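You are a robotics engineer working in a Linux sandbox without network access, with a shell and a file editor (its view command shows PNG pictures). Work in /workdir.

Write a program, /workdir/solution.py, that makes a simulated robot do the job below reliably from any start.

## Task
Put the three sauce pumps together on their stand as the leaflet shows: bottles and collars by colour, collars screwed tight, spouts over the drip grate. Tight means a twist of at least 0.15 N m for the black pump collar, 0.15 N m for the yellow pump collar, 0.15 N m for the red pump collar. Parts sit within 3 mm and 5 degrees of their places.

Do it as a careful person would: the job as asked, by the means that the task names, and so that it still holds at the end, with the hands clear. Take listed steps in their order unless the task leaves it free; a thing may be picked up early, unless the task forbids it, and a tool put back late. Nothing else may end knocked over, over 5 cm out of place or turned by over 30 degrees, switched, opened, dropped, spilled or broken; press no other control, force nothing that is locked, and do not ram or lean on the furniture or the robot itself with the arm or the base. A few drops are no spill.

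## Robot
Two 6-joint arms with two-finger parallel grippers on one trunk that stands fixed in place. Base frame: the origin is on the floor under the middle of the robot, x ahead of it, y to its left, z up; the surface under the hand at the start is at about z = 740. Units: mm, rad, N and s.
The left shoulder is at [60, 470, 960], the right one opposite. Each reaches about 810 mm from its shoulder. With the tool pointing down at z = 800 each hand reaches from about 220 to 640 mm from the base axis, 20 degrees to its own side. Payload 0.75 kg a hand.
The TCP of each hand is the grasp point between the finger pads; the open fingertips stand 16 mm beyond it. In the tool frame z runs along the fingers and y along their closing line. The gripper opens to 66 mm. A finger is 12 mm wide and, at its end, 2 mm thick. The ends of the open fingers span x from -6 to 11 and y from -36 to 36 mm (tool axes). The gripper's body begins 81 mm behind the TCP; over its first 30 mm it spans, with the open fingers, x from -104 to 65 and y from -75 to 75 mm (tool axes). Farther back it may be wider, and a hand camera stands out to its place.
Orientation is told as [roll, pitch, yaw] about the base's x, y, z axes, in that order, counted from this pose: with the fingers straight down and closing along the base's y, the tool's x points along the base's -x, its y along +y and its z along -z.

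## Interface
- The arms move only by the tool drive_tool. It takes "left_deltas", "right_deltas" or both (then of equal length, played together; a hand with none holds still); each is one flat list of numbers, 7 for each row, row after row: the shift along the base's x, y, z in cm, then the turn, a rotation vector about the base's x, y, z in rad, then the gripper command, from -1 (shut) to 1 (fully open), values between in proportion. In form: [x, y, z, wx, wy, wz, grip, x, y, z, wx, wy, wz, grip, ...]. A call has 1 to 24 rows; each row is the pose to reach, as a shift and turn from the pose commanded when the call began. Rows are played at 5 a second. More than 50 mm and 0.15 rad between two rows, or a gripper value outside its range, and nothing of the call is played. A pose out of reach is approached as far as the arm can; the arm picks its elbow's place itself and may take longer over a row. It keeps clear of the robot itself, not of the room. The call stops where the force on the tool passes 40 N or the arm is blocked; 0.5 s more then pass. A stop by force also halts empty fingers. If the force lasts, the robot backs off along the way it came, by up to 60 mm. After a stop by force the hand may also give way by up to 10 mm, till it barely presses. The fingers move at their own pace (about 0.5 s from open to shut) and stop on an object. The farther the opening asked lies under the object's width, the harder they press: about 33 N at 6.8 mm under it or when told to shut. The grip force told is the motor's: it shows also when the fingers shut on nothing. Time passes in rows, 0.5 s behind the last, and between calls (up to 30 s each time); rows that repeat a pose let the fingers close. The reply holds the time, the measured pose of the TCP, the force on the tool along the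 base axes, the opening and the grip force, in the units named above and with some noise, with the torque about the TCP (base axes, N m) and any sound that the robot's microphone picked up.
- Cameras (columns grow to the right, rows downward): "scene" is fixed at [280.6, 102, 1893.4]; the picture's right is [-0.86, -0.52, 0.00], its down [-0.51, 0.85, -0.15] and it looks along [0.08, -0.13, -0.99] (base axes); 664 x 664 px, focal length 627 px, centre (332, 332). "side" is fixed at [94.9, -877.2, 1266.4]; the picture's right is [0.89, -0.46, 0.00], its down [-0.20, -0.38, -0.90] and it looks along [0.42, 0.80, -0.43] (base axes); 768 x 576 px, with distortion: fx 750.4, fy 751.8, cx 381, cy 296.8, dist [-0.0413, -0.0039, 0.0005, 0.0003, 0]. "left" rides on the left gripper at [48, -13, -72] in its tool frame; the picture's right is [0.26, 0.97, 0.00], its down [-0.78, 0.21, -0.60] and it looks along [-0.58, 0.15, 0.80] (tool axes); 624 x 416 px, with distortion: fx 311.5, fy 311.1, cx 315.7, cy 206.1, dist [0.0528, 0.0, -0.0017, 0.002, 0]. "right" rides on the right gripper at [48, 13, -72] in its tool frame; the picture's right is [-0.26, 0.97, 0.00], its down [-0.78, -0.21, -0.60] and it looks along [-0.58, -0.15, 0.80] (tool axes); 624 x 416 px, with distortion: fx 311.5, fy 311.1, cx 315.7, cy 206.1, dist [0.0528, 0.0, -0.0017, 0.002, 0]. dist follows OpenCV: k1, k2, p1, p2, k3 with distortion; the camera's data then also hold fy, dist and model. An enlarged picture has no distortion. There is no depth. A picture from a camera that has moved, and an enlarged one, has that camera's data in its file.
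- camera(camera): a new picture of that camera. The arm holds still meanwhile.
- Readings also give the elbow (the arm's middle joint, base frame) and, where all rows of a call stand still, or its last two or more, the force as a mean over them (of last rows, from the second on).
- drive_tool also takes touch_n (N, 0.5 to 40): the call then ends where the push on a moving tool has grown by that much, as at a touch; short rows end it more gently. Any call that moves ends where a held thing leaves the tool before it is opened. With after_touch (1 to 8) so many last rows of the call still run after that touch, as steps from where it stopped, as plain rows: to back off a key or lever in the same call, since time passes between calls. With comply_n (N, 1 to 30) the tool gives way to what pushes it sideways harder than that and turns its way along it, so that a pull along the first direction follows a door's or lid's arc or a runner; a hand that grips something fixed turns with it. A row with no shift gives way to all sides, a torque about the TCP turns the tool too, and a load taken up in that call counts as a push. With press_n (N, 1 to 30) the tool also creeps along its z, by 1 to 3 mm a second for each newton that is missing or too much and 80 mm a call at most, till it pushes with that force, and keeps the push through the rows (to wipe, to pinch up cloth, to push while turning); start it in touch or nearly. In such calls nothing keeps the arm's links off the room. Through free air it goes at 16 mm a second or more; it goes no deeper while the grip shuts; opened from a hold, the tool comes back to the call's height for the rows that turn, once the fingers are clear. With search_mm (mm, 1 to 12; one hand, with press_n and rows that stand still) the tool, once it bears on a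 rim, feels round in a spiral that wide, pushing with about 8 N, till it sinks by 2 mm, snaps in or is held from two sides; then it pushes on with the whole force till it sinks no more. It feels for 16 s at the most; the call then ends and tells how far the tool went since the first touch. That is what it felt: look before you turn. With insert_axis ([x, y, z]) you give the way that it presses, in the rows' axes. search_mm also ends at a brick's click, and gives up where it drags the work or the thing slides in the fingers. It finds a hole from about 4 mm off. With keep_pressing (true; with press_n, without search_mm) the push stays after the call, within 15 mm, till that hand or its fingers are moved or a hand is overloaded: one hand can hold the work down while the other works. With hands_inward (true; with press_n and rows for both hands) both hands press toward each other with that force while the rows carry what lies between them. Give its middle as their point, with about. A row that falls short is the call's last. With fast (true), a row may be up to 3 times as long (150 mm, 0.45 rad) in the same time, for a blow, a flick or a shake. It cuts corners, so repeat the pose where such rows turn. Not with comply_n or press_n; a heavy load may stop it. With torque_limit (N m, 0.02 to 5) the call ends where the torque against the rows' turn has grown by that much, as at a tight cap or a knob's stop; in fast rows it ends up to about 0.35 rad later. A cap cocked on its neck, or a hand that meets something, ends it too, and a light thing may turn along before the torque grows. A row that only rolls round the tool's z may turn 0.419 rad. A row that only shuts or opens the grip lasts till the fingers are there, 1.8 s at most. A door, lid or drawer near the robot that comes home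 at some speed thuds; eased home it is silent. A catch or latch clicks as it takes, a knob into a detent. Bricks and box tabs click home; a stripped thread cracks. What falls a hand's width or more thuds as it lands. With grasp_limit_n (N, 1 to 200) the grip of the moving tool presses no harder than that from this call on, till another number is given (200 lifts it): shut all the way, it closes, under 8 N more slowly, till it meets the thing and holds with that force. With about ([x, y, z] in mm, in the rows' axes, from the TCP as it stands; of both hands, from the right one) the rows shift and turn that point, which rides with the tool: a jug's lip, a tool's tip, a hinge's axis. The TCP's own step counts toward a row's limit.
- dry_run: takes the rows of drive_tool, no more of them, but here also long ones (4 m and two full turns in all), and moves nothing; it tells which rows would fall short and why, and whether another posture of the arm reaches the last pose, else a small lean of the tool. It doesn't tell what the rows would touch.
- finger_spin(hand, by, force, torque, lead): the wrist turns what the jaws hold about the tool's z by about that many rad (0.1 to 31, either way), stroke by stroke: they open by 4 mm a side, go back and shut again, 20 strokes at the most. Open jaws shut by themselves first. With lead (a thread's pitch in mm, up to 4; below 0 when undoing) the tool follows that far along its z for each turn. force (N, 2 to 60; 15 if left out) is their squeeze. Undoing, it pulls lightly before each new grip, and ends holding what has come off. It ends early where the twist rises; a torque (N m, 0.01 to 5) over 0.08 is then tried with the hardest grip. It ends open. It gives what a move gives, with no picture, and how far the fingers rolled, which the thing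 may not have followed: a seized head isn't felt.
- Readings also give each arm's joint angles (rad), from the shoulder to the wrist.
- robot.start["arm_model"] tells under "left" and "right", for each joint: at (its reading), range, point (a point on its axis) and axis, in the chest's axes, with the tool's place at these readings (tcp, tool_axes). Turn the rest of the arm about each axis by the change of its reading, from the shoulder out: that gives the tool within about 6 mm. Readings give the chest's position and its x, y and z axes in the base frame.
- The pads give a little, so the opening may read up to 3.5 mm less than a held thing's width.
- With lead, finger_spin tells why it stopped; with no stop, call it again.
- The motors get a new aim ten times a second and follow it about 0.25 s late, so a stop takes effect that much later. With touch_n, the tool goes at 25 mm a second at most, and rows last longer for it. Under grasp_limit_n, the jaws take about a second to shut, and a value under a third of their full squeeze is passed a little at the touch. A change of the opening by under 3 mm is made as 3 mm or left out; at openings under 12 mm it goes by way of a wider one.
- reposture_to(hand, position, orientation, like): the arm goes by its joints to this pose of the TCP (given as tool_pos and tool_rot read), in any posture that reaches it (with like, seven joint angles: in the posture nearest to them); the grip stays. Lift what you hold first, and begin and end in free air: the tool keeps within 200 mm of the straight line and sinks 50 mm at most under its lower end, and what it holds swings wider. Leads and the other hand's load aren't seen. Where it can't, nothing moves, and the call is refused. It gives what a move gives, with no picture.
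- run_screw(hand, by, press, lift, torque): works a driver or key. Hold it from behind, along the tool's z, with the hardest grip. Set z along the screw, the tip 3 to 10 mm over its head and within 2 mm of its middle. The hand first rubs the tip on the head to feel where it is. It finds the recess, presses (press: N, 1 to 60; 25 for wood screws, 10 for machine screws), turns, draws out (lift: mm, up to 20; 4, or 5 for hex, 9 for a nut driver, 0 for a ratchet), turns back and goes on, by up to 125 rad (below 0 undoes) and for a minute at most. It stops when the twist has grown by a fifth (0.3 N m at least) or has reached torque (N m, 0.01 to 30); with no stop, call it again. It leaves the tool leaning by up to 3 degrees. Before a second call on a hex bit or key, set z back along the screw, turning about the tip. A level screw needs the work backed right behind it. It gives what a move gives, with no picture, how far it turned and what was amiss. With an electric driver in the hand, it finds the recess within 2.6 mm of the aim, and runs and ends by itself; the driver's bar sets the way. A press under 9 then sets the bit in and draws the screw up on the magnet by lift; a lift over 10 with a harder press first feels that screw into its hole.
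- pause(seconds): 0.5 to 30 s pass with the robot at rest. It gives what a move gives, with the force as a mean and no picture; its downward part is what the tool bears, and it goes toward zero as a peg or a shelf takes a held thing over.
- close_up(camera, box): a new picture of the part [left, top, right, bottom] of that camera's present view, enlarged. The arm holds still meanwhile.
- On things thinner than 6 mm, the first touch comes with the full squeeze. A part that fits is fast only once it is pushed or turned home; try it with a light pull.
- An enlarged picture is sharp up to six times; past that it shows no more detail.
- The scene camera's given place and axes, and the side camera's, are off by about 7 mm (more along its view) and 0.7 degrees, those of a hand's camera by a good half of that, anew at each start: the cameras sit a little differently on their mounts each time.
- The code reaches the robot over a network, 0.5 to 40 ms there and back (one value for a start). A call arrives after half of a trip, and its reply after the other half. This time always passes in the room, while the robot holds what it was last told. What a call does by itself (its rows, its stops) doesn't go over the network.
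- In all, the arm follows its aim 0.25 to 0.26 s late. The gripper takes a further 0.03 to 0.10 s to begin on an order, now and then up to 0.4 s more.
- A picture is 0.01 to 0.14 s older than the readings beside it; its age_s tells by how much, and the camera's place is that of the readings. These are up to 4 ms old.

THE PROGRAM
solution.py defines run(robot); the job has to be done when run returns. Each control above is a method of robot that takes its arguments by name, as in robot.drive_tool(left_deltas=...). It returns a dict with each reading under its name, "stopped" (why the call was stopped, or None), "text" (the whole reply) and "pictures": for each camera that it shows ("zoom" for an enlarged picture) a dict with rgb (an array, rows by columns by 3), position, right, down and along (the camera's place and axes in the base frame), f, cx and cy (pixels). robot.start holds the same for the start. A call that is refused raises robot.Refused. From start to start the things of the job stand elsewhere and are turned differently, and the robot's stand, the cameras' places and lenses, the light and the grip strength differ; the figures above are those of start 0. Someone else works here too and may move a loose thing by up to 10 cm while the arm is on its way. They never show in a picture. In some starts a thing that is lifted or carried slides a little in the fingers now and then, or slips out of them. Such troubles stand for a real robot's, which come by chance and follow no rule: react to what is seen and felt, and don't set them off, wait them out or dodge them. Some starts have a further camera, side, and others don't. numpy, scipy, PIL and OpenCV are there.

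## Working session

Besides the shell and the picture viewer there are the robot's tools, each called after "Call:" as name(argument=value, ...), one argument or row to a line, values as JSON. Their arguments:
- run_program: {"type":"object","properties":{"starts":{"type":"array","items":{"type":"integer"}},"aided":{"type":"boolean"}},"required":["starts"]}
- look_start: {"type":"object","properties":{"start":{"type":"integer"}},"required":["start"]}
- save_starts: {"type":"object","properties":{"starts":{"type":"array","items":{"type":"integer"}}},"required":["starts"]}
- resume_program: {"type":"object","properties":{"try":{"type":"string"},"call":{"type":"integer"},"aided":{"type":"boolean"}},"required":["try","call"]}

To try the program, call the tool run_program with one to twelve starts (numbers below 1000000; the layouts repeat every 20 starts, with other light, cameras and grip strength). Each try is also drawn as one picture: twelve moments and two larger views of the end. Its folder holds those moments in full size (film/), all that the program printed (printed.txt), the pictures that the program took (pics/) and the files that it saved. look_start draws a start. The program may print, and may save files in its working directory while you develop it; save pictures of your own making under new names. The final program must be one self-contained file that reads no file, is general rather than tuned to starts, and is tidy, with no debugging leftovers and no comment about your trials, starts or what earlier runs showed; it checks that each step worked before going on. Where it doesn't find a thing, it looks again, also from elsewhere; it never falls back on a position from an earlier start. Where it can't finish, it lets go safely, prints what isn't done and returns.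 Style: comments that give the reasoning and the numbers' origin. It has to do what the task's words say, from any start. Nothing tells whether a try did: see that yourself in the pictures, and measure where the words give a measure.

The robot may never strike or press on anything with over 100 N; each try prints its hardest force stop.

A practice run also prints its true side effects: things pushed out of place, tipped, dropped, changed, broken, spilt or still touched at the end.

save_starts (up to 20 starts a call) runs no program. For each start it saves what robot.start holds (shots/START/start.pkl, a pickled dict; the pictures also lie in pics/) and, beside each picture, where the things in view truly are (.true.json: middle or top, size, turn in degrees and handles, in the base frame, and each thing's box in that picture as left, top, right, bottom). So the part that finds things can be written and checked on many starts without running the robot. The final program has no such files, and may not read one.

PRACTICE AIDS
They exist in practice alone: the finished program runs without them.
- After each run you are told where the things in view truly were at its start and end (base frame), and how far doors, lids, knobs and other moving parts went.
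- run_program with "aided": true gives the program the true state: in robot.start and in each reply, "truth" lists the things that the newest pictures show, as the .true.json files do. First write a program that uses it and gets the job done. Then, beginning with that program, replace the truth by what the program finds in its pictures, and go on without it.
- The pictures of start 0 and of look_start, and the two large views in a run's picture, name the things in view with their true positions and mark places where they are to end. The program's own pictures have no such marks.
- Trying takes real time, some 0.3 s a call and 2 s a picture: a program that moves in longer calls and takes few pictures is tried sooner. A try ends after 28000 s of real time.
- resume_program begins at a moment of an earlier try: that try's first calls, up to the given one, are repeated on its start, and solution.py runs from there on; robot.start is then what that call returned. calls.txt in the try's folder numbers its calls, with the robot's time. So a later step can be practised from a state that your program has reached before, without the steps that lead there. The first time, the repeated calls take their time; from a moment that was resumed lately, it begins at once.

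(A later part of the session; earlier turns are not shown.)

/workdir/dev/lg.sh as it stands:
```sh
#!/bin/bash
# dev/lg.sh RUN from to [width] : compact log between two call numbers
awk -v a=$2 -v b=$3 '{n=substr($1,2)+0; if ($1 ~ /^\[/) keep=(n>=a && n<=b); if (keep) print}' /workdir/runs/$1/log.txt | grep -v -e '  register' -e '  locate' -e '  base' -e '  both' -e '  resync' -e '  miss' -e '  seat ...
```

```bash
cd /workdir && for s in 82 89 90 93 96 98; do echo "== $s"; grep -E "TROUBLE" runs/052_start$s/log.txt | cut -c1-170; done; cat dev/j1.py; cat dev/devtools.py
```

```text
== 82
[165 t234 c84] TROUBLE fit_part the grate is not down in its place ['fit_part', 'advance', 'insert', 'put_in', 'check']
[870 t1183 c164] TROUBLE fit_part the yellow collar is not down in its place ['fit_part', 'advance', 'insert', 'put_in', 'check']
[896 t1222 c191] TROUBLE fit_part no hand can take the yellow collar as it lies ['fit_part', 'advance', 'fetch', 'regrasp', 'hindrance']
[921 t1273 c223] TROUBLE fit_part no hand can take the yellow collar as it lies ['fit_part', 'advance', 'fetch', 'regrasp', 'hindrance']
[962 t1382 c248] TROUBLE fit_part stopped in row 8 (left hand): the force on the tool passed its limit at 40 N (the readings are from after the stop); the commanded pose 
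[973 t1404 c249] TROUBLE fit_part the left arm cannot go straight to [395. -35. 883.] ['fit_part', 'advance', 'insert', 'put_in', 'straight']
[998 t1434 c253] TROUBLE fit_part the left arm cannot go straight to [394. -35. 883.] ['fit_part', 'advance', 'insert', 'put_in', 'straight']
[1000 t1437 c253] TROUBLE fit_part the yellow collar cannot be set down as it is held ['free_hands', 'put_aside']
[1004 t1444 c253] TROUBLE fit_part stopped in row 14 (left hand): the force on the tool passed its limit at 40 N (the readings are from after the stop); the commanded pos
[1008 t1449 c253] TROUBLE fit_part the left arm fell short ['survey', 'park', 'follow_together', 'heed']
[1010 t1452 c253] TROUBLE fit_part the yellow collar cannot be set down as it is held ['free_hands', 'put_aside']
[1012 t1454 c253] TROUBLE fit_part the left arm fell short ['free_hands', 'lift', 'rise', 'follow', 'drive', 'heed']
[1014 t1456 c253] TROUBLE fit_part the left arm fell short ['free_hands', 'lift', 'rise', 'follow', 'drive', 'heed']
[1016 t1459 c253] TROUBLE fit_part the left arm fell short ['free_hands', 'lift', 'rise', 'follow', 'drive', 'heed']
[1018 t1461 c253] TROUBLE fit_part the left arm fell short ['free_hands', 'lift', 'rise', 'follow', 'drive', 'heed']
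[1050 t1495 c258] TROUBLE fit_part stopped in row 4 (left hand): the force on the tool passed its limit at 40 N (the readings are from after the stop); the commanded pose
[1052 t1498 c258] TROUBLE fit_part the yellow collar cannot be set down as it is held ['free_hands', 'put_aside']
== 89
[85 t146 c39] TROUBLE fit_part the gutter is not down in its place ['fit_part', 'advance', 'insert', 'put_in', 'check']
[904 t1254 c144] TROUBLE fit_part the fingers slipped off the collar ['fit_part', 'advance', 'screw', 'stroke']
[1048 t1442 c154] TROUBLE fit_part the fingers slipped off the collar ['fit_part', 'advance', 'screw', 'stroke']
== 90
[766 t1032 c133] TROUBLE fit_part the black bottle is not where it was ['fit_part', 'advance', 'insert', 'put_in', 'check', 'pictures_of']
[794 t1075 c145] TROUBLE fit_part the black collar is not where it was seen ['fit_part', 'advance', 'fetch', 'look_at', 'miss']
[847 t1179 c152] TROUBLE fit_part the black bottle is not where it was ['fit_part', 'advance', 'insert', 'put_in', 'sight', 'pictures_of']
[849 t1182 c153] TROUBLE fit_part the black collar cannot be set down as it is held ['free_hands', 'put_aside']
[870 t1224 c154] TROUBLE fit_part the black bottle is not where it was ['fit_part', 'advance', 'insert', 'put_in', 'sight', 'pictures_of']
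[889 t1235 c157] TROUBLE fit_part the black collar cannot be put in as it is held ['fit_part', 'advance', 'insert']
[955 t1312 c168] TROUBLE fit_part the black bottle is not where it was ['fit_part', 'advance', 'insert', 'put_in', 'sight', 'pictures_of']
[967 t1341 c169] TROUBLE fit_part the black bottle is not where it was ['fit_part', 'advance', 'insert', 'put_in', 'sight', 'pictures_of']
[996 t1379 c174] TROUBLE fit_part the black bottle is not where it was ['fit_part', 'advance', 'insert', 'put_in', 'sight', 'pictures_of']
[1000 t1390 c174] TROUBLE fit_part stopped in row 8 (left hand): the force on the tool passed its limit at 40 N (the readings are from after the stop); the commanded pose
[1010 t1403 c175] TROUBLE fit_part the black bottle is not where it was ['fit_part', 'advance', 'insert', 'put_in', 'sight', 'pictures_of']
[1037 t1436 c181] TROUBLE fit_part the black bottle is not where it was ['fit_part', 'advance', 'insert', 'put_in', 'sight', 'pictures_of']
[1040 t1442 c181] TROUBLE fit_part stopped in row 11 (left hand): the force on the tool passed its limit at 40 N (the readings are from after the stop); the commanded pos
[1049 t1454 c183] TROUBLE fit_part the black bottle is not where it was ['fit_part', 'advance', 'insert', 'put_in', 'sight', 'pictures_of']
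[1076 t1487 c188] TROUBLE fit_part the black bottle is not where it was ['fit_part', 'advance', 'insert', 'put_in', 'sight', 'pictures_of']
[1125 t1538 c219] TROUBLE fit_part no hand can take the black collar as it lies ['fit_part', 'advance', 'fetch', 'regrasp', 'hindrance']
== 93
[352 t589 c70] TROUBLE fit_part the yellow bottle is not where it was seen ['fit_part', 'advance', 'fetch', 'regrasp', 'take', 'recheck', 'miss']
[377 t626 c88] TROUBLE fit_part no hand can take the yellow bottle as it lies ['fit_part', 'advance', 'fetch', 'regrasp', 'hindrance']
[401 t674 c104] TROUBLE fit_part no hand can take the yellow bottle as it lies ['fit_part', 'advance', 'fetch', 'regrasp', 'hindrance']
[423 t714 c120] TROUBLE fit_part no hand can take the yellow bottle as it lies ['fit_part', 'advance', 'fetch', 'regrasp', 'hindrance']
[448 t762 c136] TROUBLE fit_part no hand can take the yellow bottle as it lies ['fit_part', 'advance', 'fetch', 'regrasp', 'hindrance']
[472 t810 c154] TROUBLE fit_part no hand can take the yellow bottle as it lies ['fit_part', 'advance', 'fetch', 'regrasp', 'hindrance']
[496 t858 c170] TROUBLE fit_part no hand can take the yellow bottle as it lies ['fit_part', 'advance', 'fetch', 'regrasp', 'hindrance']
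== 96
[12 t20 c2] TROUBLE prepare the left arm fell short ['prepare', 'run', 'follow_together', 'heed']
[139 t201 c42] TROUBLE fit_part the gutter is not down in its place ['fit_part', 'advance', 'insert', 'put_in', 'check']
[169 t240 c51] TROUBLE fit_part the fingers are held back 10 mm before the gutter ['fit_part', 'advance', 'fetch', 'regrasp', 'take']
[1354 t1623 c187] TROUBLE fit_part the fingers slipped off the collar ['fit_part', 'advance', 'screw', 'stroke']
== 98
[159 t225 c46] TROUBLE fit_part the grate is not down in its place ['fit_part', 'advance', 'insert', 'put_in', 'check']
[218 t305 c53] TROUBLE fit_part the grate is not down in its place ['fit_part', 'advance', 'insert', 'put_in', 'check']
[282 t389 c60] TROUBLE fit_part the grate is not down in its place ['fit_part', 'advance', 'insert', 'put_in', 'check']
[344 t458 c67] TROUBLE fit_part the grate is not down in its place ['fit_part', 'advance', 'insert', 'put_in', 'check']
[406 t536 c75] TROUBLE fit_part the grate is not down in its place ['fit_part', 'advance', 'insert', 'put_in', 'check']
[470 t604 c82] TROUBLE fit_part the grate is not down in its place ['fit_part', 'advance', 'insert', 'put_in', 'check']
_note2=note; _troubles=[]
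def note(*w):
    _note2(*w)
    if w and w[0]=='TROUBLE':
        _troubles.append(str(w[2]))
        if not isinstance(w[2],Trouble) or len(_troubles)>22 or _troubles[-7:].count(str(w[2]))>5: raise KeyboardInterrupt
def run(robot):
    job,_=begin(robot)
    try: job.do()
    except (Trouble,KeyboardInterrupt) as t: _note2('GIVEUP',t)
    job.leave(); note('END',[(k.name,p) for k,p in job.open_steps()]); verdict(job)


# ---- dev only ----
import pickle, time, os, sys
class Rec:
    """Wraps the robot: logs calls, times and truth."""
    def __init__(self, robot):
        self._r=robot; self.start=robot.start; self.Refused=robot.Refused; self.n=0; self.log=open('trace.txt','a'); self.t=robot.start.get('t',0); self.truth=robot.start.get('truth')
    def __getattr__(self,name):
        f=getattr(self._r,name)
        def call(**kw):
            self.n+=1
            r=f(**kw)
            self.t=r.get('t',self.t)
            if r.get('truth'): self.truth=r['truth']
            extra=[l for l in r['text'].split('\n') if not l.startswith(('left_','right_','t:','chest','left joints allow','right joints allow'))]
            opts={k:(v if not k.endswith('deltas') else len(v)//7) for k,v in kw.items() if k not in('box','like','orientation')}
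            hs=[h for h in SIDE if h+'_deltas' in kw or kw.get('hand')==h]
            st=' '.join(f"{h[0]}:{r[h+'_tool_pos']} F{r[h+'_wrist_force']} w{r[h+'_width']}" for h in hs if h+'_tool_pos' in r)
            self.log.write(f"#{self.n} t{self.t} {name} {opts} {st} {r['stopped'] or ''} {extra if name not in ('camera','close_up') else ''}\n"); self.log.flush()
            return r
        return call
def plain(o):
    if isinstance(o,Picture): return {'__pic__':{k:plain(v) for k,v in o.__dict__.items() if k in ('T','focal','centre','rgb','size','motors','tool','hand','width','hands')}}
    if isinstance(o,dict): return {k:plain(v) for k,v in o.items()}
    if isinstance(o,(list,tuple)): return [plain(v) for v in o]
    return o
def unplain(o):
    if isinstance(o,dict) and '__pic__' in o:
        p=Picture.__new__(Picture); p.__dict__.update(o['__pic__']); p.blockers=[]; p.stripes={}; p.known=[]; p.covered=[]; p.white=None
        if hasattr(p,'K'): p.focal=p.K[0,0]; p.centre=p.K[:2,2]-.5+(.5*p.focal/311.5 if hasattr(p,'hand') else 0)
        if hasattr(p,'tool'): p.blockers=fingers(p.tool,p.width)
        return p
    if isinstance(o,dict): return {k:unplain(v) for k,v in o.items()}
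    if isinstance(o,list): return [unplain(v) for v in o]
    return o
def save(name,obj):
    pickle.dump(plain(obj),open(name+'.pkl','wb'))
def load(f): return unplain(pickle.load(open(f,'rb')))
def cal_state(scene,arms): return dict(scene=scene.whole.T,**{h:(a.offsets,a.mount,a.told_mount) for h,a in arms.items()})
np.set_printoptions(precision=2,suppress=True,linewidth=170)

_log=None; _shown=0; _robot=None
def note(*words):
    global _log
    if _log is None: _log=open('log.txt','a')
    print(f"[{_robot.n if _robot else 0} t{_robot.t if _robot else 0:.0f} c{time.process_time():.0f}]",*words,file=_log,flush=True)
def drawn(P,items,count=900):
    im=np.uint8(255*(P.rgb/255)**.8)
    for k,(s,T) in enumerate(items):
        pts,_=P.outline(s,T,[o for j,o in enumerate(items) if j!=k],count if k==0 else count//2)
        for u in P.pixels(pts): im[int(np.clip(round(u[1]),0,im.shape[0]-1)),int(np.clip(round(u[0]),0,im.shape[1]-1))]=(0,255,0) if k==0 else (0,200,255)
    return im
def show(name,pictures,shapes):
    global _shown
    _shown+=1; os.makedirs('show',exist_ok=True); tag=f'show/{_robot.n if _robot else 0:04d}_{name}'
    cv2.imwrite(tag+'.jpg',np.hstack([drawn(P,shapes) for P in pictures])[:,:,::-1],[cv2.IMWRITE_JPEG_QUALITY,90])
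    pickle.dump(dict(pics=[(cv2.imencode('.png',P.rgb)[1],P.focal,P.centre,P.T,[(ALLSHAPES.index(s),T) for s,T in P.blockers]) for P in pictures],
                     shapes=[(ALLSHAPES.index(s),T) for s,T in shapes if s in ALLSHAPES],
                     world=[(ALLSHAPES.index(s),T) for s,T in _robot.job.world.shapes()] if _robot else []),open(tag+'.pkl','wb'))
KINDS=[STAND,GUTTER,GRATE,BOTTLE,BARREL,SPRING,COLLAR,HEAD,BOARD,RACK,LEAFLET]
ALLSHAPES=[k.shape for k in KINDS]+FINGERS+[PALM,ARM_TUBE]+[k.landmark for k in KINDS]+[FLANGE]
def unshow(f):
    d=pickle.load(open(f,'rb')); g=lambda l:[(ALLSHAPES[i],T) for i,T in l]
    return [Picture(cv2.imdecode(b,1),f,c,T,g(bl)) for b,f,c,T,bl in d['pics']],g(d['shapes']),g(d['world'])
def checkpoint(job,name,**extra):
    w=job.world; os.makedirs('state',exist_ok=True)
    arms={h:{k:(w.things.index(v) if isinstance(v,Thing) else v) for k,v in a.__dict__.items() if k not in('robot','lens','reply')} for h,a in job.arms.items()}
    things=[{k:(bool(v) if k=='view' else v) for k,v in t.__dict__.items() if k not in('kind','shape')} for t in w.things]
    lens={h:(a.lens.focal,a.lens.centre,a.lens.size) for h,a in job.arms.items()}
    W=job.scene.whole
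    pickle.dump(dict(arms=arms,things=things,lens=lens,front=w.front,scene=(W.focal,W.centre,W.size,W.T),extra=extra,truth=_robot.truth),open(f'state/{_robot.n:04d}_{name}.pkl','wb'))
    note('CHECKPOINT',name,_robot.n)
def restore(robot,f):
    d=pickle.load(open(f,'rb')); job=Job.__new__(Job); job.robot=robot
    blank=lambda f,c,size,T: Picture(np.zeros((size[1],size[0],3),np.uint8),f,c,T)
    job.scene=SceneCamera.__new__(SceneCamera); job.scene.robot=robot; job.scene.whole=blank(*d['scene'])
    job.world=w=World(job.scene,d['things'][0]['T']); w.front=d['front']; w.stood=d['things'][1]['T']
    for t,s in zip(w.things,d['things']):
        t.__dict__.update({k:v for k,v in s.items() if k!='tint'})
        if 'turned' not in s:
            t.done=t.fitted and (t.kind is not HEAD or s.get('done',False))
            if not s.get('view'): t.score=0
    job.arms={}
    for h,s in d['arms'].items():
        a=job.arms[h]=Arm.__new__(Arm); a.__dict__.update(s); a.robot=robot; a.sure=s.get('sure',False); a.way=s.get('way',np.zeros(6)); a.held=s.get('held',0.0); a.lens=blank(*d['lens'][h],np.eye(4))
        a.load=None if a.load is None else w.things[a.load]
    job.planner=Planner(w,job.arms)
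    return job,d['extra']
def begin(robot,state=None):
    global _robot
    _robot=robot=Rec(robot)
    if state:
        robot.n=int(os.path.basename(state)[:4]); job,extra=restore(robot,state)
    else: job,extra=Job(robot),{}
    robot.job=job
    return job,extra

_note=note
def verdict(job):
    r=job.robot.camera(camera='scene')
    if r.get('truth'): pickle.dump(r['truth'],open('end.pkl','wb'))
def note(*words):
    if words and words[0]=='TROUBLE':
        import traceback
        if not isinstance(words[2],Trouble): words+=(traceback.format_exc(),)
        else: words+=([f.name for f in traceback.extract_tb(words[2].__traceback__)][1:],)
    if words and words[0] in('sight','check') and _robot and _robot.truth:
        w=_robot.job.world; t={}
        S=[i for i in _robot.truth if i['name']=='sauce stand']
        key=words[1].split()[-1]
        if S: _robot.S=S[0]
        S=getattr(_robot,'S',None)
        if S:
            near=[i for i in _robot.truth if key in i['name'] and norm(np.subtract(i['centre'],S['centre'])[:2])<150]
            words+=('TRUE',[(np.round(rz(-rad(S['yaw']))@(np.subtract(i['centre'],[*S['centre'][:2],740])),1).tolist(),i['yaw']-S['yaw'],i['tilt']) for i in near],)
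    _note(*words)
```

```bash
cd /workdir && cat dev/off.py dev/sh.py dev/j2.py; dev/lg.sh 052_start98 0 200 190
```

```text
import sys,glob; sys.path.insert(0,'/workdir/dev')
from lib import *
import lib
lib.note=lambda *a:None
def state(run,call):
    fs=sorted(glob.glob(f'/workdir/runs/{run}/state/*.pkl')); f=[f for f in fs if int(os.path.basename(f)[:4])<=call][-1]
    job,e=restore(None,f); job.truth=pickle.load(open(f,'rb'))['truth']; return job,e
def topview(job,extra=(),name='/workdir/pics/a.png',lo=(150,-650),hi=(900,700),s=1.0):
    im=np.full((int((hi[0]-lo[0])*s),int((hi[1]-lo[1])*s),3),255,np.uint8)
    for k,(sh,T) in enumerate([*job.world.shapes(),*extra]):
        for h in sh.hulls:
            p=apply(T,h.points); px=np.int32(np.c_[hi[1]-p[:,1],hi[0]-p[:,0]]*s)
            cv2.polylines(im,[cv2.convexHull(px)],True,(0,0,0) if k<len(job.world.shapes()) else (0,0,255))
    cv2.imwrite(name,im)
LAYOUTS=[f'050_start{40+k}' for k in range(10)]+[f'049_start{30+k}' for k in range(10)]
def truthname(t): return {'stand':'sauce stand','gutter':'drip gutter','grate':'drip grate','bottle':f'{t.colour} sauce bottle','collar':f'{t.colour} pump collar'}.get(t.kind.name,'pump '+t.kind.name)
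def compare(job,truth):
    out=[]
    w=job.world; off=None
    for t in [w.stand,*w.parts]:
        c=[i for i in truth if i['name']==truthname(t)]
        if t.T is None: out.append((t.name,'lost')); continue
        if not c: continue
        i=min(c,key=lambda i:norm(np.subtract(i['centre'],t.middle)[:2])); d=np.subtract(i['centre'],t.middle); tilt=np.degrees(angle(t.T[:3,2],Z))
        if t.kind is SPRING: tilt=min(tilt,180-tilt); i=dict(i,tilt=min(i['tilt'],180-i['tilt']))
        if norm(d[:2])>22 or abs(d[2])>7 or abs(tilt-i['tilt'])>14: out.append((t.name,np.round(d).tolist(),round(tilt),i['tilt'],round(float(t.score),2)))
    return out
LOOKS=[f'051_start{k}' for k in (60,61,62,65,67,69,73,74,75,77)]
def unpack(p):
    b,f,c,T,bl=p; return Picture(cv2.imdecode(b,1),f,c,T.copy(),[(ALLSHAPES[i],M) for i,M in bl])
def looks(run):
    job,_=state(run,999); d=pickle.load(open(f'/workdir/runs/{run}/looks.pkl','rb')); return job,d
def tile(ims,cols,size=(312,208),name='/workdir/pics/a.png'):
    ims=[cv2.resize(i if i.ndim==3 else np.dstack([i]*3),size,interpolation=cv2.INTER_AREA) for i in ims]
    while len(ims)%cols: ims.append(0*ims[0])
    cv2.imwrite(name,np.vstack([np.hstack(ims[k:k+cols]) for k in range(0,len(ims),cols)])[:,:,::-1])
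import sys,glob,cv2,numpy as np
run=sys.argv[1]; ims=[]
for n in sys.argv[2:]:
    for f in sorted(glob.glob(f'/workdir/runs/{run}/show/{int(n):04d}_*.jpg')):
        im=cv2.imread(f)
        for k in range(0,im.shape[1],624):
            p=im[:416,k:k+624].copy(); cv2.putText(p,f.split('/')[-1][:-4],(4,16),0,.55,(255,255,255),2); ims.append(cv2.copyMakeBorder(p,0,416-p.shape[0],0,624-p.shape[1],0))
cols=2 if len(ims)<=4 else 3
while len(ims)%cols: ims.append(0*ims[0])
cv2.imwrite('/workdir/pics/a.png',np.vstack([np.hstack(ims[k:k+cols]) for k in range(0,len(ims),cols)]))
import glob
def run(robot):
    run_,call=open('/workdir/dev/resume.txt').read().split()[:2]
    f=sorted(glob.glob(f'/workdir/runs/{run_}/state/{int(call):04d}_*.pkl'))[0]
    job,e=begin(robot,f); A=job.arms; name=f.split('_')[-1][:-4]
    try:
        if name in('prepare',): job.persist(job.take_stock)
        if name in('prepare','stock'): job.persist(job.place_stand)
        for _ in range(2):
            for kind,pump in job.open_steps():
                job.persist(job.fit_part,kind,pump); checkpoint(job,f'{kind.name}-{pump}')
            job.persist(job.review)
            if not job.open_steps(): break
    except Trouble as t: note('GIVEUP',t)
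    job.leave(); note('END',[(k.name,p) for k,p in job.open_steps()]); verdict(job)
[24] CHECKPOINT prepare 24
[36] survey stand:0.7 rack:0.8 board:0.56 gutter:0.48 grate:0.86 black bottle:0.57 yellow bottle:0.48 red bottle:0.51 black collar:0.72 yellow collar:0.76 red collar:0.81 barrel:0.62 barrel:
[39] look stand left 1 0.82 [476.17 40.78 760.24] [-0. 0. 1.] [-0.38 -1.26 0.25 -0.05 -0.04 -0.18]
[39] tie [-2.99 4.62 -0.15] 0.09 [0. 0. 0.]
[43] look stand right 1 0.87 [476.42 41.54 759.78] [-0. 0. 1.] [-0.03 -0.45 -0.23 0.01 -0.08 -0.01]
[43] tie [0. 0. 0.] 0.0 [0. 0. 0.]
[43] CHECKPOINT take_stock 43
[43] stand to [415.37 54.91 740.03] [-70. 40. 0. 0. 0. 0.] 559.6510842254708 []
[45] look stand left 1 0.79 [476.04 41.07 760.35] [-0. 0. 1.] [-0.48 -0.97 0.36 -0.05 -0.04 -0.14]
[45] tie [0. 0. 0.] 0.0 [0. 0. 0.]
[45] take stand left cost 0.07 tool [436.06 28.85 776.18] [ 0.05 -0.17 -0.98] grasp [-42.5 28.61 36.16] 49.0 0.0
[49] recheck stand 0.68 [-0.41 -0.18 0.3 -0.13 -0.1 -0.15]
[55] width 28.9 of 29.0
[57] drawn [-2.01 -2.77 -0.34 0.01 0.01 -0. ]
[74] survey stand:0.71 rack:0.8 board:0.56 gutter:0.48 grate:0.86 black bottle:0.57 yellow bottle:0.48 red bottle:0.51 black collar:0.72 yellow collar:0.76 red collar:0.81 barrel:0.62 barrel
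[74] stand at [413.82 61.1 740.02] 0.3135945504373543 554.8031006552109
[74] plans [('left', 0.22)]
[79] identify [0.49 0.49 0.49 0.49 0.49 0.48 0.48 0.48]
[79] look gutter left 2 0.49 [411.4 299.9 757.35] [-0. -0. 1.] [-0.58 -0.85 0.11 0.17 1.36 -0.16]
[79] tie [ 2.83 -1.62 -0.82] 0.14 [0. 0. 0.]
[79] take gutter left cost 0.15 tool [411.46 295.76 773.82] [-0. 0.17 -0.98] grasp [ 4.14 0. 24.96] 56 0.0
[81] recheck gutter 0.29 [ 9.02 -1.09 1.79 -0.1 1.24 -0.21]
[88] width 35.0 of 36
[91] observer 3.2800162041955785
[91] CHECKPOINT above 91
[94] sight gutter to seat [ 2.35 -0.45 -18.18 0.07 -2.89 0.27] TRUE [([27.2, -42.5, 32.0], -180.0, 3)]
[98] sight gutter to seat [ 0.06 -3.17 -20.82 -2.16 -0.66 -0.36] TRUE [([29.1, -39.9, 35.0], -180.0, 1)]
[105] hook [ 0.39 0.18 -9.89 0.25 -0.07 0.09]
[112] slid [-3.88 -0.81 -1.6 -0.53 3.57 -0.19] 35.7
[112] CHECKPOINT in 112
[118] check gutter 0.48 [-0.89 0.24 1.76 1.69 0.38 0.74] TRUE [([30.4, -42.5, 17.0], -180.0, 1)]
[118] CHECKPOINT gutter-None 118
[118] plans [('left', 0.16)]
[124] identify [0.63 0.63 0.62 0.62 0.62 0.62 0.61 0.6 ]
[124] look grate left 2 0.63 [344.45 298.73 758.74] [-0.01 0. 1. ] [-0.1 -0.71 -0.04 0.09 -0.72 -0.16]
[124] tie [-3.23 2.48 -0.05] 0.04 [-0.07 -0.34 -0.43]
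[124] take grate left cost 0.17 tool [344.41 294.86 771.73] [ 0.01 0.17 -0.98] grasp [ 3.88 0. 23.49] 30 0.0
[126] recheck grate 0.57 [-0.47 0.61 0.45 0.24 -1.83 -0.05]
[133] width 9.1 of 10
[136] observer 2.884766204943566
[136] CHECKPOINT above 136
[138] sight grate to seat [ 0.83 -0.43 -19.16 -1.6 -0.49 -0.46] TRUE [([0.0, -42.1, 48.0], -180.0, 1)]
[142] sight grate to seat [ 0.04 -2.16 -20.56 -0.13 0.18 0.05] TRUE [([1.6, -40.5, 49.0], -180.0, 1)]
[146] hook [ 0.09 0.35 -13.48 -0.07 -0.24 -0.12]
[154] slid [-1.99 -0.53 -1.01 -1.06 3.6 -0.13] 9.9
[154] CHECKPOINT in 154
[159] check grate 0.56 [-0.12 1.34 1.96 -0.38 2.77 0.22] TRUE [([1.3, -41.4, 30.0], -180.0, 3)]
[159] TROUBLE fit_part the grate is not down in its place ['fit_part', 'advance', 'insert', 'put_in', 'check']
[175] survey stand:0.71 rack:0.8 board:0.56 grate:0.0 black bottle:0.57 yellow bottle:0.48 red bottle:0.51 black collar:0.72 yellow collar:0.76 red collar:0.81 barrel:0.62 barrel:0.62 barrel
[175] plans [('left', 0.69)]
[183] identify [0.42 0.42 0.37 0.31 0.31 0.3 0.3 0.29]
[183] look grate left 2 0.42 [426.22 20.14 770.92] [0.03 0.03 1. ] [-1.2 -1.29 0.43 -1.6 -1.1 -0.63]
[183] tie [0. 0. 0.] 0.0 [-0.12 -0.88 -0.25]
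[183] take grate left cost 0.72 tool [426.68 20.63 784.58] [ 0.14 0.02 -0.99] grasp [-0.06 0. 24.18] 30 0.0
[186] recheck grate 0.42 [-1.12 -0.14 1.22 0.81 0.42 0.08]
[192] width 9.1 of 10
[195] observer 3.3854402438245415
[195] CHECKPOINT above 195
[198] sight grate to seat [ -1.8 -1.87 -20.82 -0.17 -0.94 -0.86] TRUE [([2.5, -40.8, 49.0], -180.0, 1)]
```

```bash
cd /workdir && ls runs/052_start98/show | head -20; python3 dev/sh.py 052_start98 79 81 94 118
```

```text
0039_look.jpg
0039_look.pkl
0043_look.jpg
0043_look.pkl
0045_look.jpg
0045_look.pkl
0049_recheck.jpg
0049_recheck.pkl
0079_look.jpg
0079_look.pkl
0081_recheck.jpg
0081_recheck.pkl
0094_locate.jpg
0094_locate.pkl
0098_locate.jpg
0098_locate.pkl
0118_locate.jpg
0118_locate.pkl
0124_look.jpg
0124_look.pkl
```

View /workdir/pics/a.png

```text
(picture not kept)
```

```bash
cd /workdir && cat src/c_vision.py
```

```text
# ---------------------------------------------------------------------------
# Pictures, and fitting shapes to their edges
# ---------------------------------------------------------------------------

BINS = 8  # edges are told apart by their direction, in steps of 22.5 degrees
PROBES = np.array([[0.3, 0.6, 0.85, 1.35], [0.2, 0.3, 0.5, -1.0]])  # sizes of a coil's outline, and what stripes count there

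# By brightness, green over red and blue over green, each 1 for the table. The bounds lie
# between the values that the things show in light and in shade.
TINTS = {"yellow": lambda r, gr, bg: (bg < 0.38) & (gr > 0.62),
         "red": lambda r, gr, bg: gr < 0.47,
         "black": lambda r, gr, bg: (r < 0.42) & (gr > 0.83) & (bg > 0.75),
         "dull": lambda r, gr, bg: (r < 0.85) & (gr > 0.83) & (bg > 0.75),  # black that mirrors the lamp
         "wood": lambda r, gr, bg: (gr > 0.6) & (gr < 0.87) & (bg > 0.45) & (bg < 0.83),
         "grey": lambda r, gr, bg: (r > 0.3) & (gr > 0.87) & (bg > 0.82),
         "any": lambda r, gr, bg: r > 0}


class Picture:
    """A picture without distortion, and the pose of its camera (x right, y down, z along)."""

    def __init__(self, rgb, focal, centre, T, blockers=()):
        self.rgb, self.focal, self.centre, self.T = rgb, focal, np.asarray(centre, float), T
        self.size = np.array(rgb.shape[1::-1])
        self.blockers = list(blockers)  # shapes and poses of the grippers when it was taken
        self.known = []                 # shapes and poses whose own edges are accounted for,
        self.covered = []               # and those that account for all edges within them
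        self.white = None               # the table's colour as this camera shows it
        self.stripes = {}               # by scale, where it shows fine stripes

    @classmethod
    def of(cls, shot, T, blockers=()):
        # The robot counts from the corner of the first pixel, the arrays from its middle.
        return cls(np.ascontiguousarray(shot["rgb"], np.uint8), shot["f"], [shot["cx"] - 0.5, shot["cy"] - 0.5], T, blockers)

    @property
    def eye(self):
        return self.T[:3, 3]

    def pixels(self, points):
        p = (np.asarray(points) - self.eye) @ self.T[:3, :3]
        return p[..., :2] / np.maximum(p[..., 2:], 1e-3) * self.focal + self.centre

    def rays(self, pixels):
        d = (np.asarray(pixels, float) - self.centre) / self.focal
        return np.concatenate([d, np.ones_like(d[..., :1])], -1) @ self.T[:3, :3].T

    def on_plane(self, pixels, point, normal=Z):
        d = self.rays(pixels)
        return self.eye + d * ((point - self.eye) @ normal / (d @ normal))[..., None]

    def scale(self, point):
        """Pixels per mm at that point."""
        return self.focal / max((point - self.eye) @ self.T[:3, 2], 1.0)

    def inside(self, pixels, border=0):
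        return np.all((pixels >= border) & (pixels <= self.size - 1 - border), -1)

    def box(self, point=None, half=None):
        """The box for an enlargement about a point. Past six times it would show nothing more."""
        if point is None:
            return [0, 0, *self.size.tolist()]
        reach = np.clip(half * self.scale(point) / self.size[1], 1 / 12, 1 / 2) * self.size
        middle = np.clip(self.pixels(point) + 0.5, reach, self.size - reach)
        return np.r_[middle - reach, middle + reach].tolist()

    def around(self, point, half):
        """The part that shows half (mm) to all sides of a point."""
        corners = self.pixels(point + half * unit(block((-1, 0, 1), (-1, 0, 1), (-1, 0, 1))) @ self.T[:3, :3].T)
        low = np.clip(corners.min(0), 0, self.size - 16).astype(int)
        high = np.clip(corners.max(0), low + 16, self.size).astype(int)
        part = Picture(self.rgb[low[1]:high[1], low[0]:high[0]], self.focal, self.centre - low, self.T, self.blockers)
        part.known, part.covered, part.white = self.known, self.covered, self.white
        return part

    def tinted(self, tint, pixels):
        """Whether these pixels have that tint, judged by their ratios to the table's colour."""
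        at = np.clip(pixels + 0.5, 0, self.size - 1).astype(int)
        r, g, b = np.moveaxis((self.soft[at[..., 1], at[..., 0]] + 4) / self.white, -1, 0)
        return TINTS[tint](r, g / r, b / g)

    def soft(self):
        return cv2.GaussianBlur(self.rgb.astype(np.float32), (0, 0), 1.0)

    def edges(self):
        """Strength (in units of the grain) and direction of the steepest change of colour.
        The logarithm makes edges in shadow count as much as those in the light, and taking
        off the surroundings' mean leaves out soft shadows and the wood's figure."""
        level = np.log(self.soft + 25)
        gx, gy = cv2.Sobel(level, -1, 1, 0, scale=1 / 8), cv2.Sobel(level, -1, 0, 1, scale=1 / 8)
        xx, yy, xy = (cv2.transform(a * b, np.full((1, 3), 1 / 3)) for a, b in ((gx, gx), (gy, gy), (gx, gy)))
        strength = np.sqrt((xx + yy) / 2 + np.hypot((xx - yy) / 2, xy))
        grain = 1.4 * np.percentile(strength[::3, ::3], 25) + 0.001
        strength = np.maximum(strength - 0.7 * cv2.GaussianBlur(strength, (0, 0), 2.5), 0) / grain
        return strength, np.arctan2(2 * xy, xx - yy) / 2

    def nearest(self):
        """For each direction, how many quarter pixels it is to the next such edge."""
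        strength, turn = self.edges
        parts = [np.int16(np.minimum(strength, 200) * 100 * f(turn)) for f in (np.cos, np.sin)]
        thin = cv2.Canny(*parts, 130, 260, L2gradient=True) > 0
        for shape, T in self.known:
            middle = apply(T, shape.middle)
            if self.inside(self.pixels(middle), -shape.radius * self.scale(middle)):
                points, normals = self.outline(shape, T, count=int(25 * shape.radius))
                wide = 1.3 * self.scale(middle)
                u, v = np.clip(self.pixels(points)[:, None, None] + 0.5 + normals[:, None, None] * np.arange(-wide, wide, 0.7)[:, None]
                               + normals[:, None, None, ::-1] * [1, -1] * np.linspace(-wide, wide, 5)[:, None, None],
                               0, self.size - 1).astype(int).T
                along = np.abs(np.cos(turn[v, u]) * normals[:, 0] + np.sin(turn[v, u]) * normals[:, 1]) > 0.9
                thin[v[along], u[along]] = False
        cover = np.zeros(thin.shape, np.uint8)
        for shape, T in self.covered:
            for hull in shape.hulls:
                rim = cv2.convexHull(np.int32(self.pixels(apply(T, hull.points)) + 0.5))
                cv2.polylines(cv2.fillConvexPoly(cover, rim, 1), [rim], True, 1, int(2 * self.scale(T[:3, 3])) + 1)
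        thin &= cover == 0
        lower = np.floor(turn * (BINS / np.pi)).astype(np.int8) % BINS
        return np.array([cv2.convertScaleAbs(cv2.distanceTransform(
            np.uint8(~(thin & ((lower == k) | (lower == (k - 1) % BINS)))), cv2.DIST_L2, 3), alpha=4) for k in range(BINS)])

    def striped(self, point):
        """From 0 to 1, where there are stripes as fine as a coil's at that distance: closing them
        over and opening them up, both by the coil's pitch of 3 mm, give different pictures."""
        pitch = int(3 * self.scale(point)) | 1
        if pitch not in self.stripes:
            level = cv2.GaussianBlur(np.log(self.rgb.astype(np.float32) + 25), (0, 0), max(pitch / 20, 0.6))
            disc = cv2.getStructuringElement(cv2.MORPH_ELLIPSE, (pitch, pitch))
            depth = (cv2.morphologyEx(level, cv2.MORPH_CLOSE, disc) - cv2.morphologyEx(level, cv2.MORPH_OPEN, disc)).mean(2)
            grain = np.median(depth[::3, ::3])
            self.stripes[pitch] = cv2.GaussianBlur(np.clip((depth - 1.5 * grain) / (0.06 + grain), 0, 1), (0, 0), pitch / 5)
        return self.stripes[pitch]

    def at(self, layer, points):
        u, v = np.moveaxis(np.clip(self.pixels(points) + 0.5, 0, self.size - 1).astype(int), -1, 0)
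        return layer[v, u]

    def visible(self, shape, T, others, count):
        """Those of so many edge points (base frame) that show, and the edges' normals in the picture."""
        points, along = shape.outline(apply(inverse(T), self.eye), count)
        points, along = apply(T, points), along @ T[:3, :3].T
        seen = self.inside(self.pixels(points), 3)
        seen[seen] = ~hidden(points[seen], self.eye, [*self.blockers, *others])
        points, along = points[seen], along[seen]
        return points, unit(self.pixels(points + 0.1 * along) - self.pixels(points))[:, ::-1] * [1, -1]

    def outline(self, shape, T, others=(), count=240):
        """The same, with more points where little of the shape shows."""
        points, normals = self.visible(shape, T, others, count)
        if 0 < len(points) < 0.35 * count:
            return self.visible(shape, T, others, int(count * min(0.45 * count / len(points), 5)))
        return points, normals

    def move(self, M):
        """Correct the pose of the camera, and so of the fingers beside it."""
        self.T, self.blockers = M @ self.T, [(shape, M @ T) for shape, T in self.blockers]

    def agreement(self, shape, T, others=()):
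        """The share of the visible outline that lies on edges, beyond what would by chance;
        for a coil, how much more striped it is within than around."""
        points, normals = self.outline(shape, T, others, 300)
        middle = apply(T, shape.middle)
        if len(points) < 50:
            return 0.0
        if shape.ribbed:
            return self.at(self.striped(middle), middle + (points - middle) * PROBES[0, :, None, None]).mean(1) @ PROBES[1]
        scale = self.scale(middle)
        aside = np.array([0, -3.5, -2, 2, 3.5])[:, None, None] * max(scale, 2)
        at = np.clip(self.pixels(points) + aside * normals + 0.5, 0, self.size - 1).astype(int)
        near = self.nearest[direction_bins(normals), at[..., 1], at[..., 0]] / 4
        on = np.exp(-0.5 * (near / np.hypot(1.1, 0.3 * scale)) ** 2).mean(1)
        return on[0] - 0.6 * on[1:].mean()

    def evidence(self, shape, T, others=()):
        """The agreement, weighted so that of two poses the one that explains more edges wins."""
        length = len(self.visible(shape, T, others, 300)[0]) / 300 * shape.showing(apply(inverse(T), self.eye))[-1]
        return self.agreement(shape, T, others) * min(length / shape.radius / (5 if shape.ribbed else 9), 1.5) ** 0.4

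    def offsets(self, pixels, normals, reach):
        """How far along each normal the most telling edge within reach lies, and how clear it is."""
        steps = np.arange(-np.ceil(reach) - 2, np.ceil(reach) + 3)
        at = (pixels[:, None] + normals[:, None] * steps[:, None]).astype(np.float32)
        sideways = (normals[:, None, ::-1] * [1.5, -1.5]).astype(np.float32)
        colours = sum(cv2.remap(self.soft, at + k * sideways, None, cv2.INTER_LINEAR, borderMode=cv2.BORDER_REPLICATE)
                      for k in (-1, 0, 1))
        change = norm(colours[:, 2:] - colours[:, :-2], axis=-1)
        strength, turn = (cv2.remap(layer, at[:, 2:-2], None, cv2.INTER_NEAREST) for layer in self.edges)
        agree = np.abs(np.cos(turn) * normals[:, :1] + np.sin(turn) * normals[:, 1:]) > 0.88
        tops = (change[:, 1:-1] >= change[:, 2:]) & (change[:, 1:-1] > change[:, :-2]) & agree & (strength > 0.7)
        clear = tops * strength / (strength + 1.5)
        exact = steps[2:-2] + peak(change[:, :-2], change[:, 1:-1], change[:, 2:])
        best = np.arange(len(pixels)), (clear * np.exp(-2 * np.minimum((exact / reach) ** 2, 20))).argmax(1)
        return np.where(clear[best] > 0, exact[best], 0), clear[best]


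def hidden(points, eye, others):
    """Which points these shapes hide from the eye, with a margin for their own uncertainty."""
    sight, behind = unit(points - eye), np.zeros(len(points), bool)
    for shape, T in others:
        near = ~behind & (norm(np.cross(sight, apply(T, shape.middle) - eye), axis=1) < shape.radius)
        if near.any():
            back = inverse(T)
            behind[near] = shape.hides(apply(back, eye), apply(back, points[near] - 2 * sight[near]), 0.5)
    return behind


def peak(before, at, after):
    """Where a parabola through three neighbouring values has its top."""
    return 0.5 * (before - after) / np.minimum(before - 2 * at + after, -1e-9)


def told_pose(shot):
    """The camera's pose as the robot tells it."""
    u, _, vt = np.linalg.svd(np.column_stack([shot["right"], shot["down"], shot["along"]]))
    return pose(shot["position"], u @ vt)


def freedom(shift, turn, axes=np.eye(3)):
    """The spread of a pose: so many mm along, and so many rad about, each of these axes."""
    spread = np.zeros((6, 6))
    spread[:3, :3], spread[3:, 3:] = axes * shift, axes * turn
    return spread


def looseness(kind, T, shift, swing, most=0.2):
    """The spread of a thing's pose: so many mm of shift, and about each of its axes a turn that
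    moves its far corners by swing (mm). A round thing's turn about its own axis does not show."""
    spread = freedom(shift, 0)
    spread[3:, 3:] = T[:3, :3] * np.minimum(swing / kind.shape.levers, most) * [1, 1, bool(kind.symmetry)]
    return spread


def stepped(shape, T, step):
    """T shifted, and turned about the shape's middle."""
    middle, R = apply(T, shape.middle), rotation(step[3:])
    return pose(middle + step[:3] + R @ (T[:3, 3] - middle), R @ T[:3, :3])


def direction_bins(normals):
    return np.round(np.arctan2(normals[:, 1], normals[:, 0]) * (BINS / np.pi)).astype(int) % BINS


def search(shape, T, pictures, spread, others=()):
    """A swarm of poses about T closes in on the one whose outline lies best on the edges,
    while the distance at which an edge still counts shrinks. It is given in units of the spread."""
    chance = np.random.default_rng(1)
    middle = apply(T, shape.middle)
    width = max(norm(spread[:3], axis=1).max(), 0.6 * (norm(T[:3, :3].T @ spread[3:], axis=1) * shape.levers).max())
    swarm, lead = chance.normal(size=(700, 6)), np.zeros(6)
    swarm[0] = 0
    for generation, slack in enumerate(np.geomspace(max(width / 3, 0.8), 0.5, 9)):
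        if generation % 3 == 0:
            best = stepped(shape, T, spread @ lead)
            views = [(picture, *picture.outline(shape, best, others, 110)) for picture in pictures]
            unturn = T @ inverse(best)
        steps = swarm @ spread.T
        turns = Rotation.from_rotvec(steps[:, 3:]).as_matrix()
        total, counted = 0, 1e-9
        for picture, points, normals in views:
            rim, middles = (apply(unturn, points) - middle) @ turns.transpose(0, 2, 1), middle + steps[:, None, :3]
            if shape.ribbed:
                total = total + sum(3 * weight * picture.at(picture.striped(middle), middles + size * rim[:, ::3]).sum(1)
                                    for size, weight in PROBES.T)
            else:
                at = np.clip(picture.pixels(middles + rim) + 0.5, 0, picture.size - 1).astype(int)
                worth = np.exp(-0.5 * (np.arange(256) / 4 / min(np.hypot(slack * picture.scale(middle), 0.8), 25)) ** 2)
                total = total + worth[picture.nearest[direction_bins(normals), at[..., 1], at[..., 0]]].sum(1)
            counted += len(points)
        leaders = swarm[np.argsort(0.004 * (swarm**2).sum(1) - total / counted)[:30]]
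        lead = leaders[0]
        a, b, c = leaders[np.int_(30 * chance.random((3, 260)) ** 1.5)]
        swarm = np.vstack([leaders, a + 0.6 * (b - c) * chance.random((260, 1))
                           + chance.normal(size=(260, 6)) * chance.random((260, 1)) * 2 * slack / width])
    return lead


def polish(shape, origin, pictures, spread, others=(), reaches=(1.5, 1.0, 0.7, 0.5, 0.4), doubt=0.0, lead=np.zeros(6)):
    """Least squares on the edges' exact places. Each picture but the first may be off sideways by
    about doubt (mm), and is moved to agree."""
    T, x = stepped(shape, origin, spread @ lead), np.r_[lead, np.zeros(2 * len(pictures))]
    for reach in reaches:
        middle = apply(T, shape.middle)
        normal, right = np.eye(len(x)), -x
        for k, picture in enumerate(pictures):
            points, normals = picture.outline(shape, T, others, 400)
            if len(points) < 12:
                continue
            scale = picture.scale(middle)
            pixels, window = picture.pixels(points), np.hypot(reach * scale, 1.5)
            offsets, clear = picture.offsets(pixels, normals, window)
            slope = np.column_stack([((picture.pixels(points + 0.01 * d) - pixels) * normals).sum(1) for d in np.eye(3)]) * 100
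            J = np.zeros((len(points), len(x)))
            J[:, :6] = np.hstack([slope, np.cross(points - middle, slope)]) @ spread
            J[:, 6 + 2 * k:8 + 2 * k] = -doubt * (k > 0) * slope @ picture.T[:3, :2]
            close = 1 / (1 + (2 * offsets / window) ** 2) ** 2
            # Neighbouring points err together: a picture counts as 30 independent ones,
            # each good to a third of a pixel and to the shape's own blur.
            weight = clear * close * (30 / 400) / (0.33**2 + (shape.blur * scale) ** 2)
            normal, right = normal + J.T @ (J * weight[:, None]), right + J.T @ (weight * offsets)
        step = np.linalg.solve(normal, right)
        x = x + step
        T = stepped(shape, origin, spread @ x[:6])
        for picture, off in zip(pictures, step[6:].reshape(-1, 2)):
            picture.move(pose(picture.T[:3, :2] @ off * doubt))
    return T


def fit(shape, T, pictures, spread, others=()):
    """The pose near T in which the shape best fits the pictures."""
    reach = shape.radius + 2 * norm(spread[:3], axis=1).max() + 8
    pictures = [picture.around(apply(T, shape.middle), reach) for picture in pictures]
    lead = search(shape, T, pictures, spread, others)
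    return stepped(shape, T, spread @ lead) if shape.ribbed else polish(shape, T, pictures, spread, others, lead=lead)


def matched(kind, guess, pictures, spread, others):
    """The pose of a loose thing near a guess, and how well it fits close pictures; the worst of
    them counts most. A coil is found by its stripes, and then exactly by its edges."""
    shapes, T = [kind.shape] * kind.shape.ribbed + [kind.landmark], guess
    for k, shape in enumerate(shapes):
        T = fit(shape, T, pictures, spread * 0.4**k, others)
    scores = [np.mean([picture.evidence(shape, T, others) for shape in shapes]) for picture in pictures]
    return (np.mean(scores) + min(scores)) / 2, T


def from_above(pictures, low, high, scale):
    """What pictures from one eye show of a rectangle of the table, as one picture looking
    straight down, in which a flat thing has the same size everywhere."""
    eye, size = pictures[0].eye, np.int_(np.subtract(high, low)[::-1] * scale)
    view = Picture(np.zeros((size[1], size[0], 3), np.uint8), scale * (eye[2] - TABLE), scale * (high - eye[:2])[::-1],
                   pose(eye, frame(-Z, -Y)), pictures[0].blockers)
    for picture in pictures:
        corners = np.float32([[0, 0], [1, 0], [1, 1], [0, 1]]) * picture.size * 0.2 + picture.size * 0.4
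        H = cv2.getPerspectiveTransform(np.float32(corners), np.float32(view.pixels(eye + picture.rays(corners))))
        shrink = picture.scale(np.r_[np.add(low, high) / 2, TABLE]) / scale
        source = cv2.GaussianBlur(picture.rgb, (0, 0), 0.4 * shrink) if shrink > 1.5 else picture.rgb
        covered = cv2.warpPerspective(np.ones(source.shape[:2], np.uint8), H, size, flags=cv2.INTER_NEAREST) > 0
        view.rgb[covered] = cv2.warpPerspective(source, H, size, flags=cv2.INTER_CUBIC, borderMode=cv2.BORDER_REPLICATE)[covered]
    colours = view.rgb[::5, ::5].reshape(-1, 3)
    view.white = np.median(colours[colours[:, 2] >= np.percentile(colours[colours[:, 0] > 0, 2], 65)], 0) + 4.0
    return view


def resting(kind, up, at, step, all_round=False):
    """The kind's poses on the table with its middle at a place, turned in steps of this angle
    (all round, or until they look the same again)."""
    R = frame(up, Y if abs(unit(up)[1]) < 0.9 else X).T
    middle = np.r_[at, TABLE - ((kind.shape.corners - kind.shape.middle) @ R[2]).min()]
    period = 2 * np.pi / (kind.symmetry or 1e9) if abs(R[2, 2]) > 0.999 and not all_round else 2 * np.pi
    return [pose(middle - rz(yaw) @ R @ kind.shape.middle, rz(yaw) @ R)
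            for yaw in np.linspace(0, period, 1 + int(period / step), endpoint=False)]


def spot(view, kind, tint, rests, at, half, count):
    """For each rest, the likeliest poses of a kind within half (mm) of a place in a view from
    above, with their scores: its outline is slid over the edges in steps of 2 mm."""
    centre = np.r_[at, TABLE]
    scale = view.scale(centre)
    cells, spare = int(half / 2), int(kind.shape.radius * 0.65) + 6
    grid = np.arange(-cells - spare, cells + spare + 1) * 2.0
    part = view.around(centre, grid[-1])
    u, v = np.clip(np.int_(part.pixels(centre)[:, None] + grid * scale + 0.5), 0, part.size[:, None] - 1)
    worth = np.uint8(250 * np.exp(-0.5 * (np.arange(256) / 4 / scale / 1.6) ** 2))
    # In a tangle of edges anything fits, so part of what fits by chance is taken off.
    maps = [np.int16(m) - 0.6 * cv2.GaussianBlur(m, (0, 0), 3.5) for m in worth[part.nearest[:, v[:, None], u]]]
    off_colour = ~part.tinted(tint, np.stack(np.meshgrid(u, v), -1))
    if off_colour.mean() > 0.999:
        return []
    if kind.shape.ribbed:
        maps = [250 * part.striped(centre)[v[:, None], u]]
    windows = np.lib.stride_tricks.sliding_window_view(np.int16([*maps, off_colour]), (2 * cells + 1,) * 2, (1, 2))
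    origin, found = view.pixels(centre), []

    def cells_of(pixels):
        return np.clip(np.round((pixels - origin) / scale / 2).astype(int) + spare, 0, 2 * spare).T[::-1]

    for rest in rests:
        poses = resting(kind, rest, at, 4.5 / kind.shape.radius)
        best, which = np.full(windows.shape[-2:], -1.0), np.zeros(windows.shape[-2:], int)
        for k, T in enumerate(poses):
            points, along = kind.shape.outline(apply(inverse(T), view.eye), 64 if kind.shape.radius < 100 else 110)
            pixels, ahead = view.pixels(apply(T, [points, points + 0.1 * along]))
            if kind.shape.ribbed:
                middle = view.pixels(apply(T, kind.shape.middle))
                score = sum(weight * windows[(0, *cells_of(middle + size * (pixels - middle)))].mean(0) for size, weight in PROBES.T) / 250
            else:
                bins = direction_bins((ahead - pixels)[:, ::-1] * [1, -1])
                score = windows[(bins, *cells_of(pixels))].sum(0, dtype=np.int16) / (250 * len(points))
            if tint != "any":
                score -= 0.5 * windows[(BINS, *cells_of(view.pixels(apply(T, kind.shape.core))))].mean(0)
            which[score > best], best = k, np.maximum(best, score)
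        rows, columns = np.nonzero(best == cv2.dilate(best, np.ones((7, 7))))
        for k in np.argsort(-best[rows, columns])[:count]:
            T = poses[which[rows[k], columns[k]]]
            middle = apply(T, kind.shape.middle)
            moved = view.on_plane(view.pixels(middle) + 2 * scale * (np.array([columns[k], rows[k]]) - cells), middle)
            found.append((best[rows[k], columns[k]], shifted(T, moved - middle)))
    return found
```

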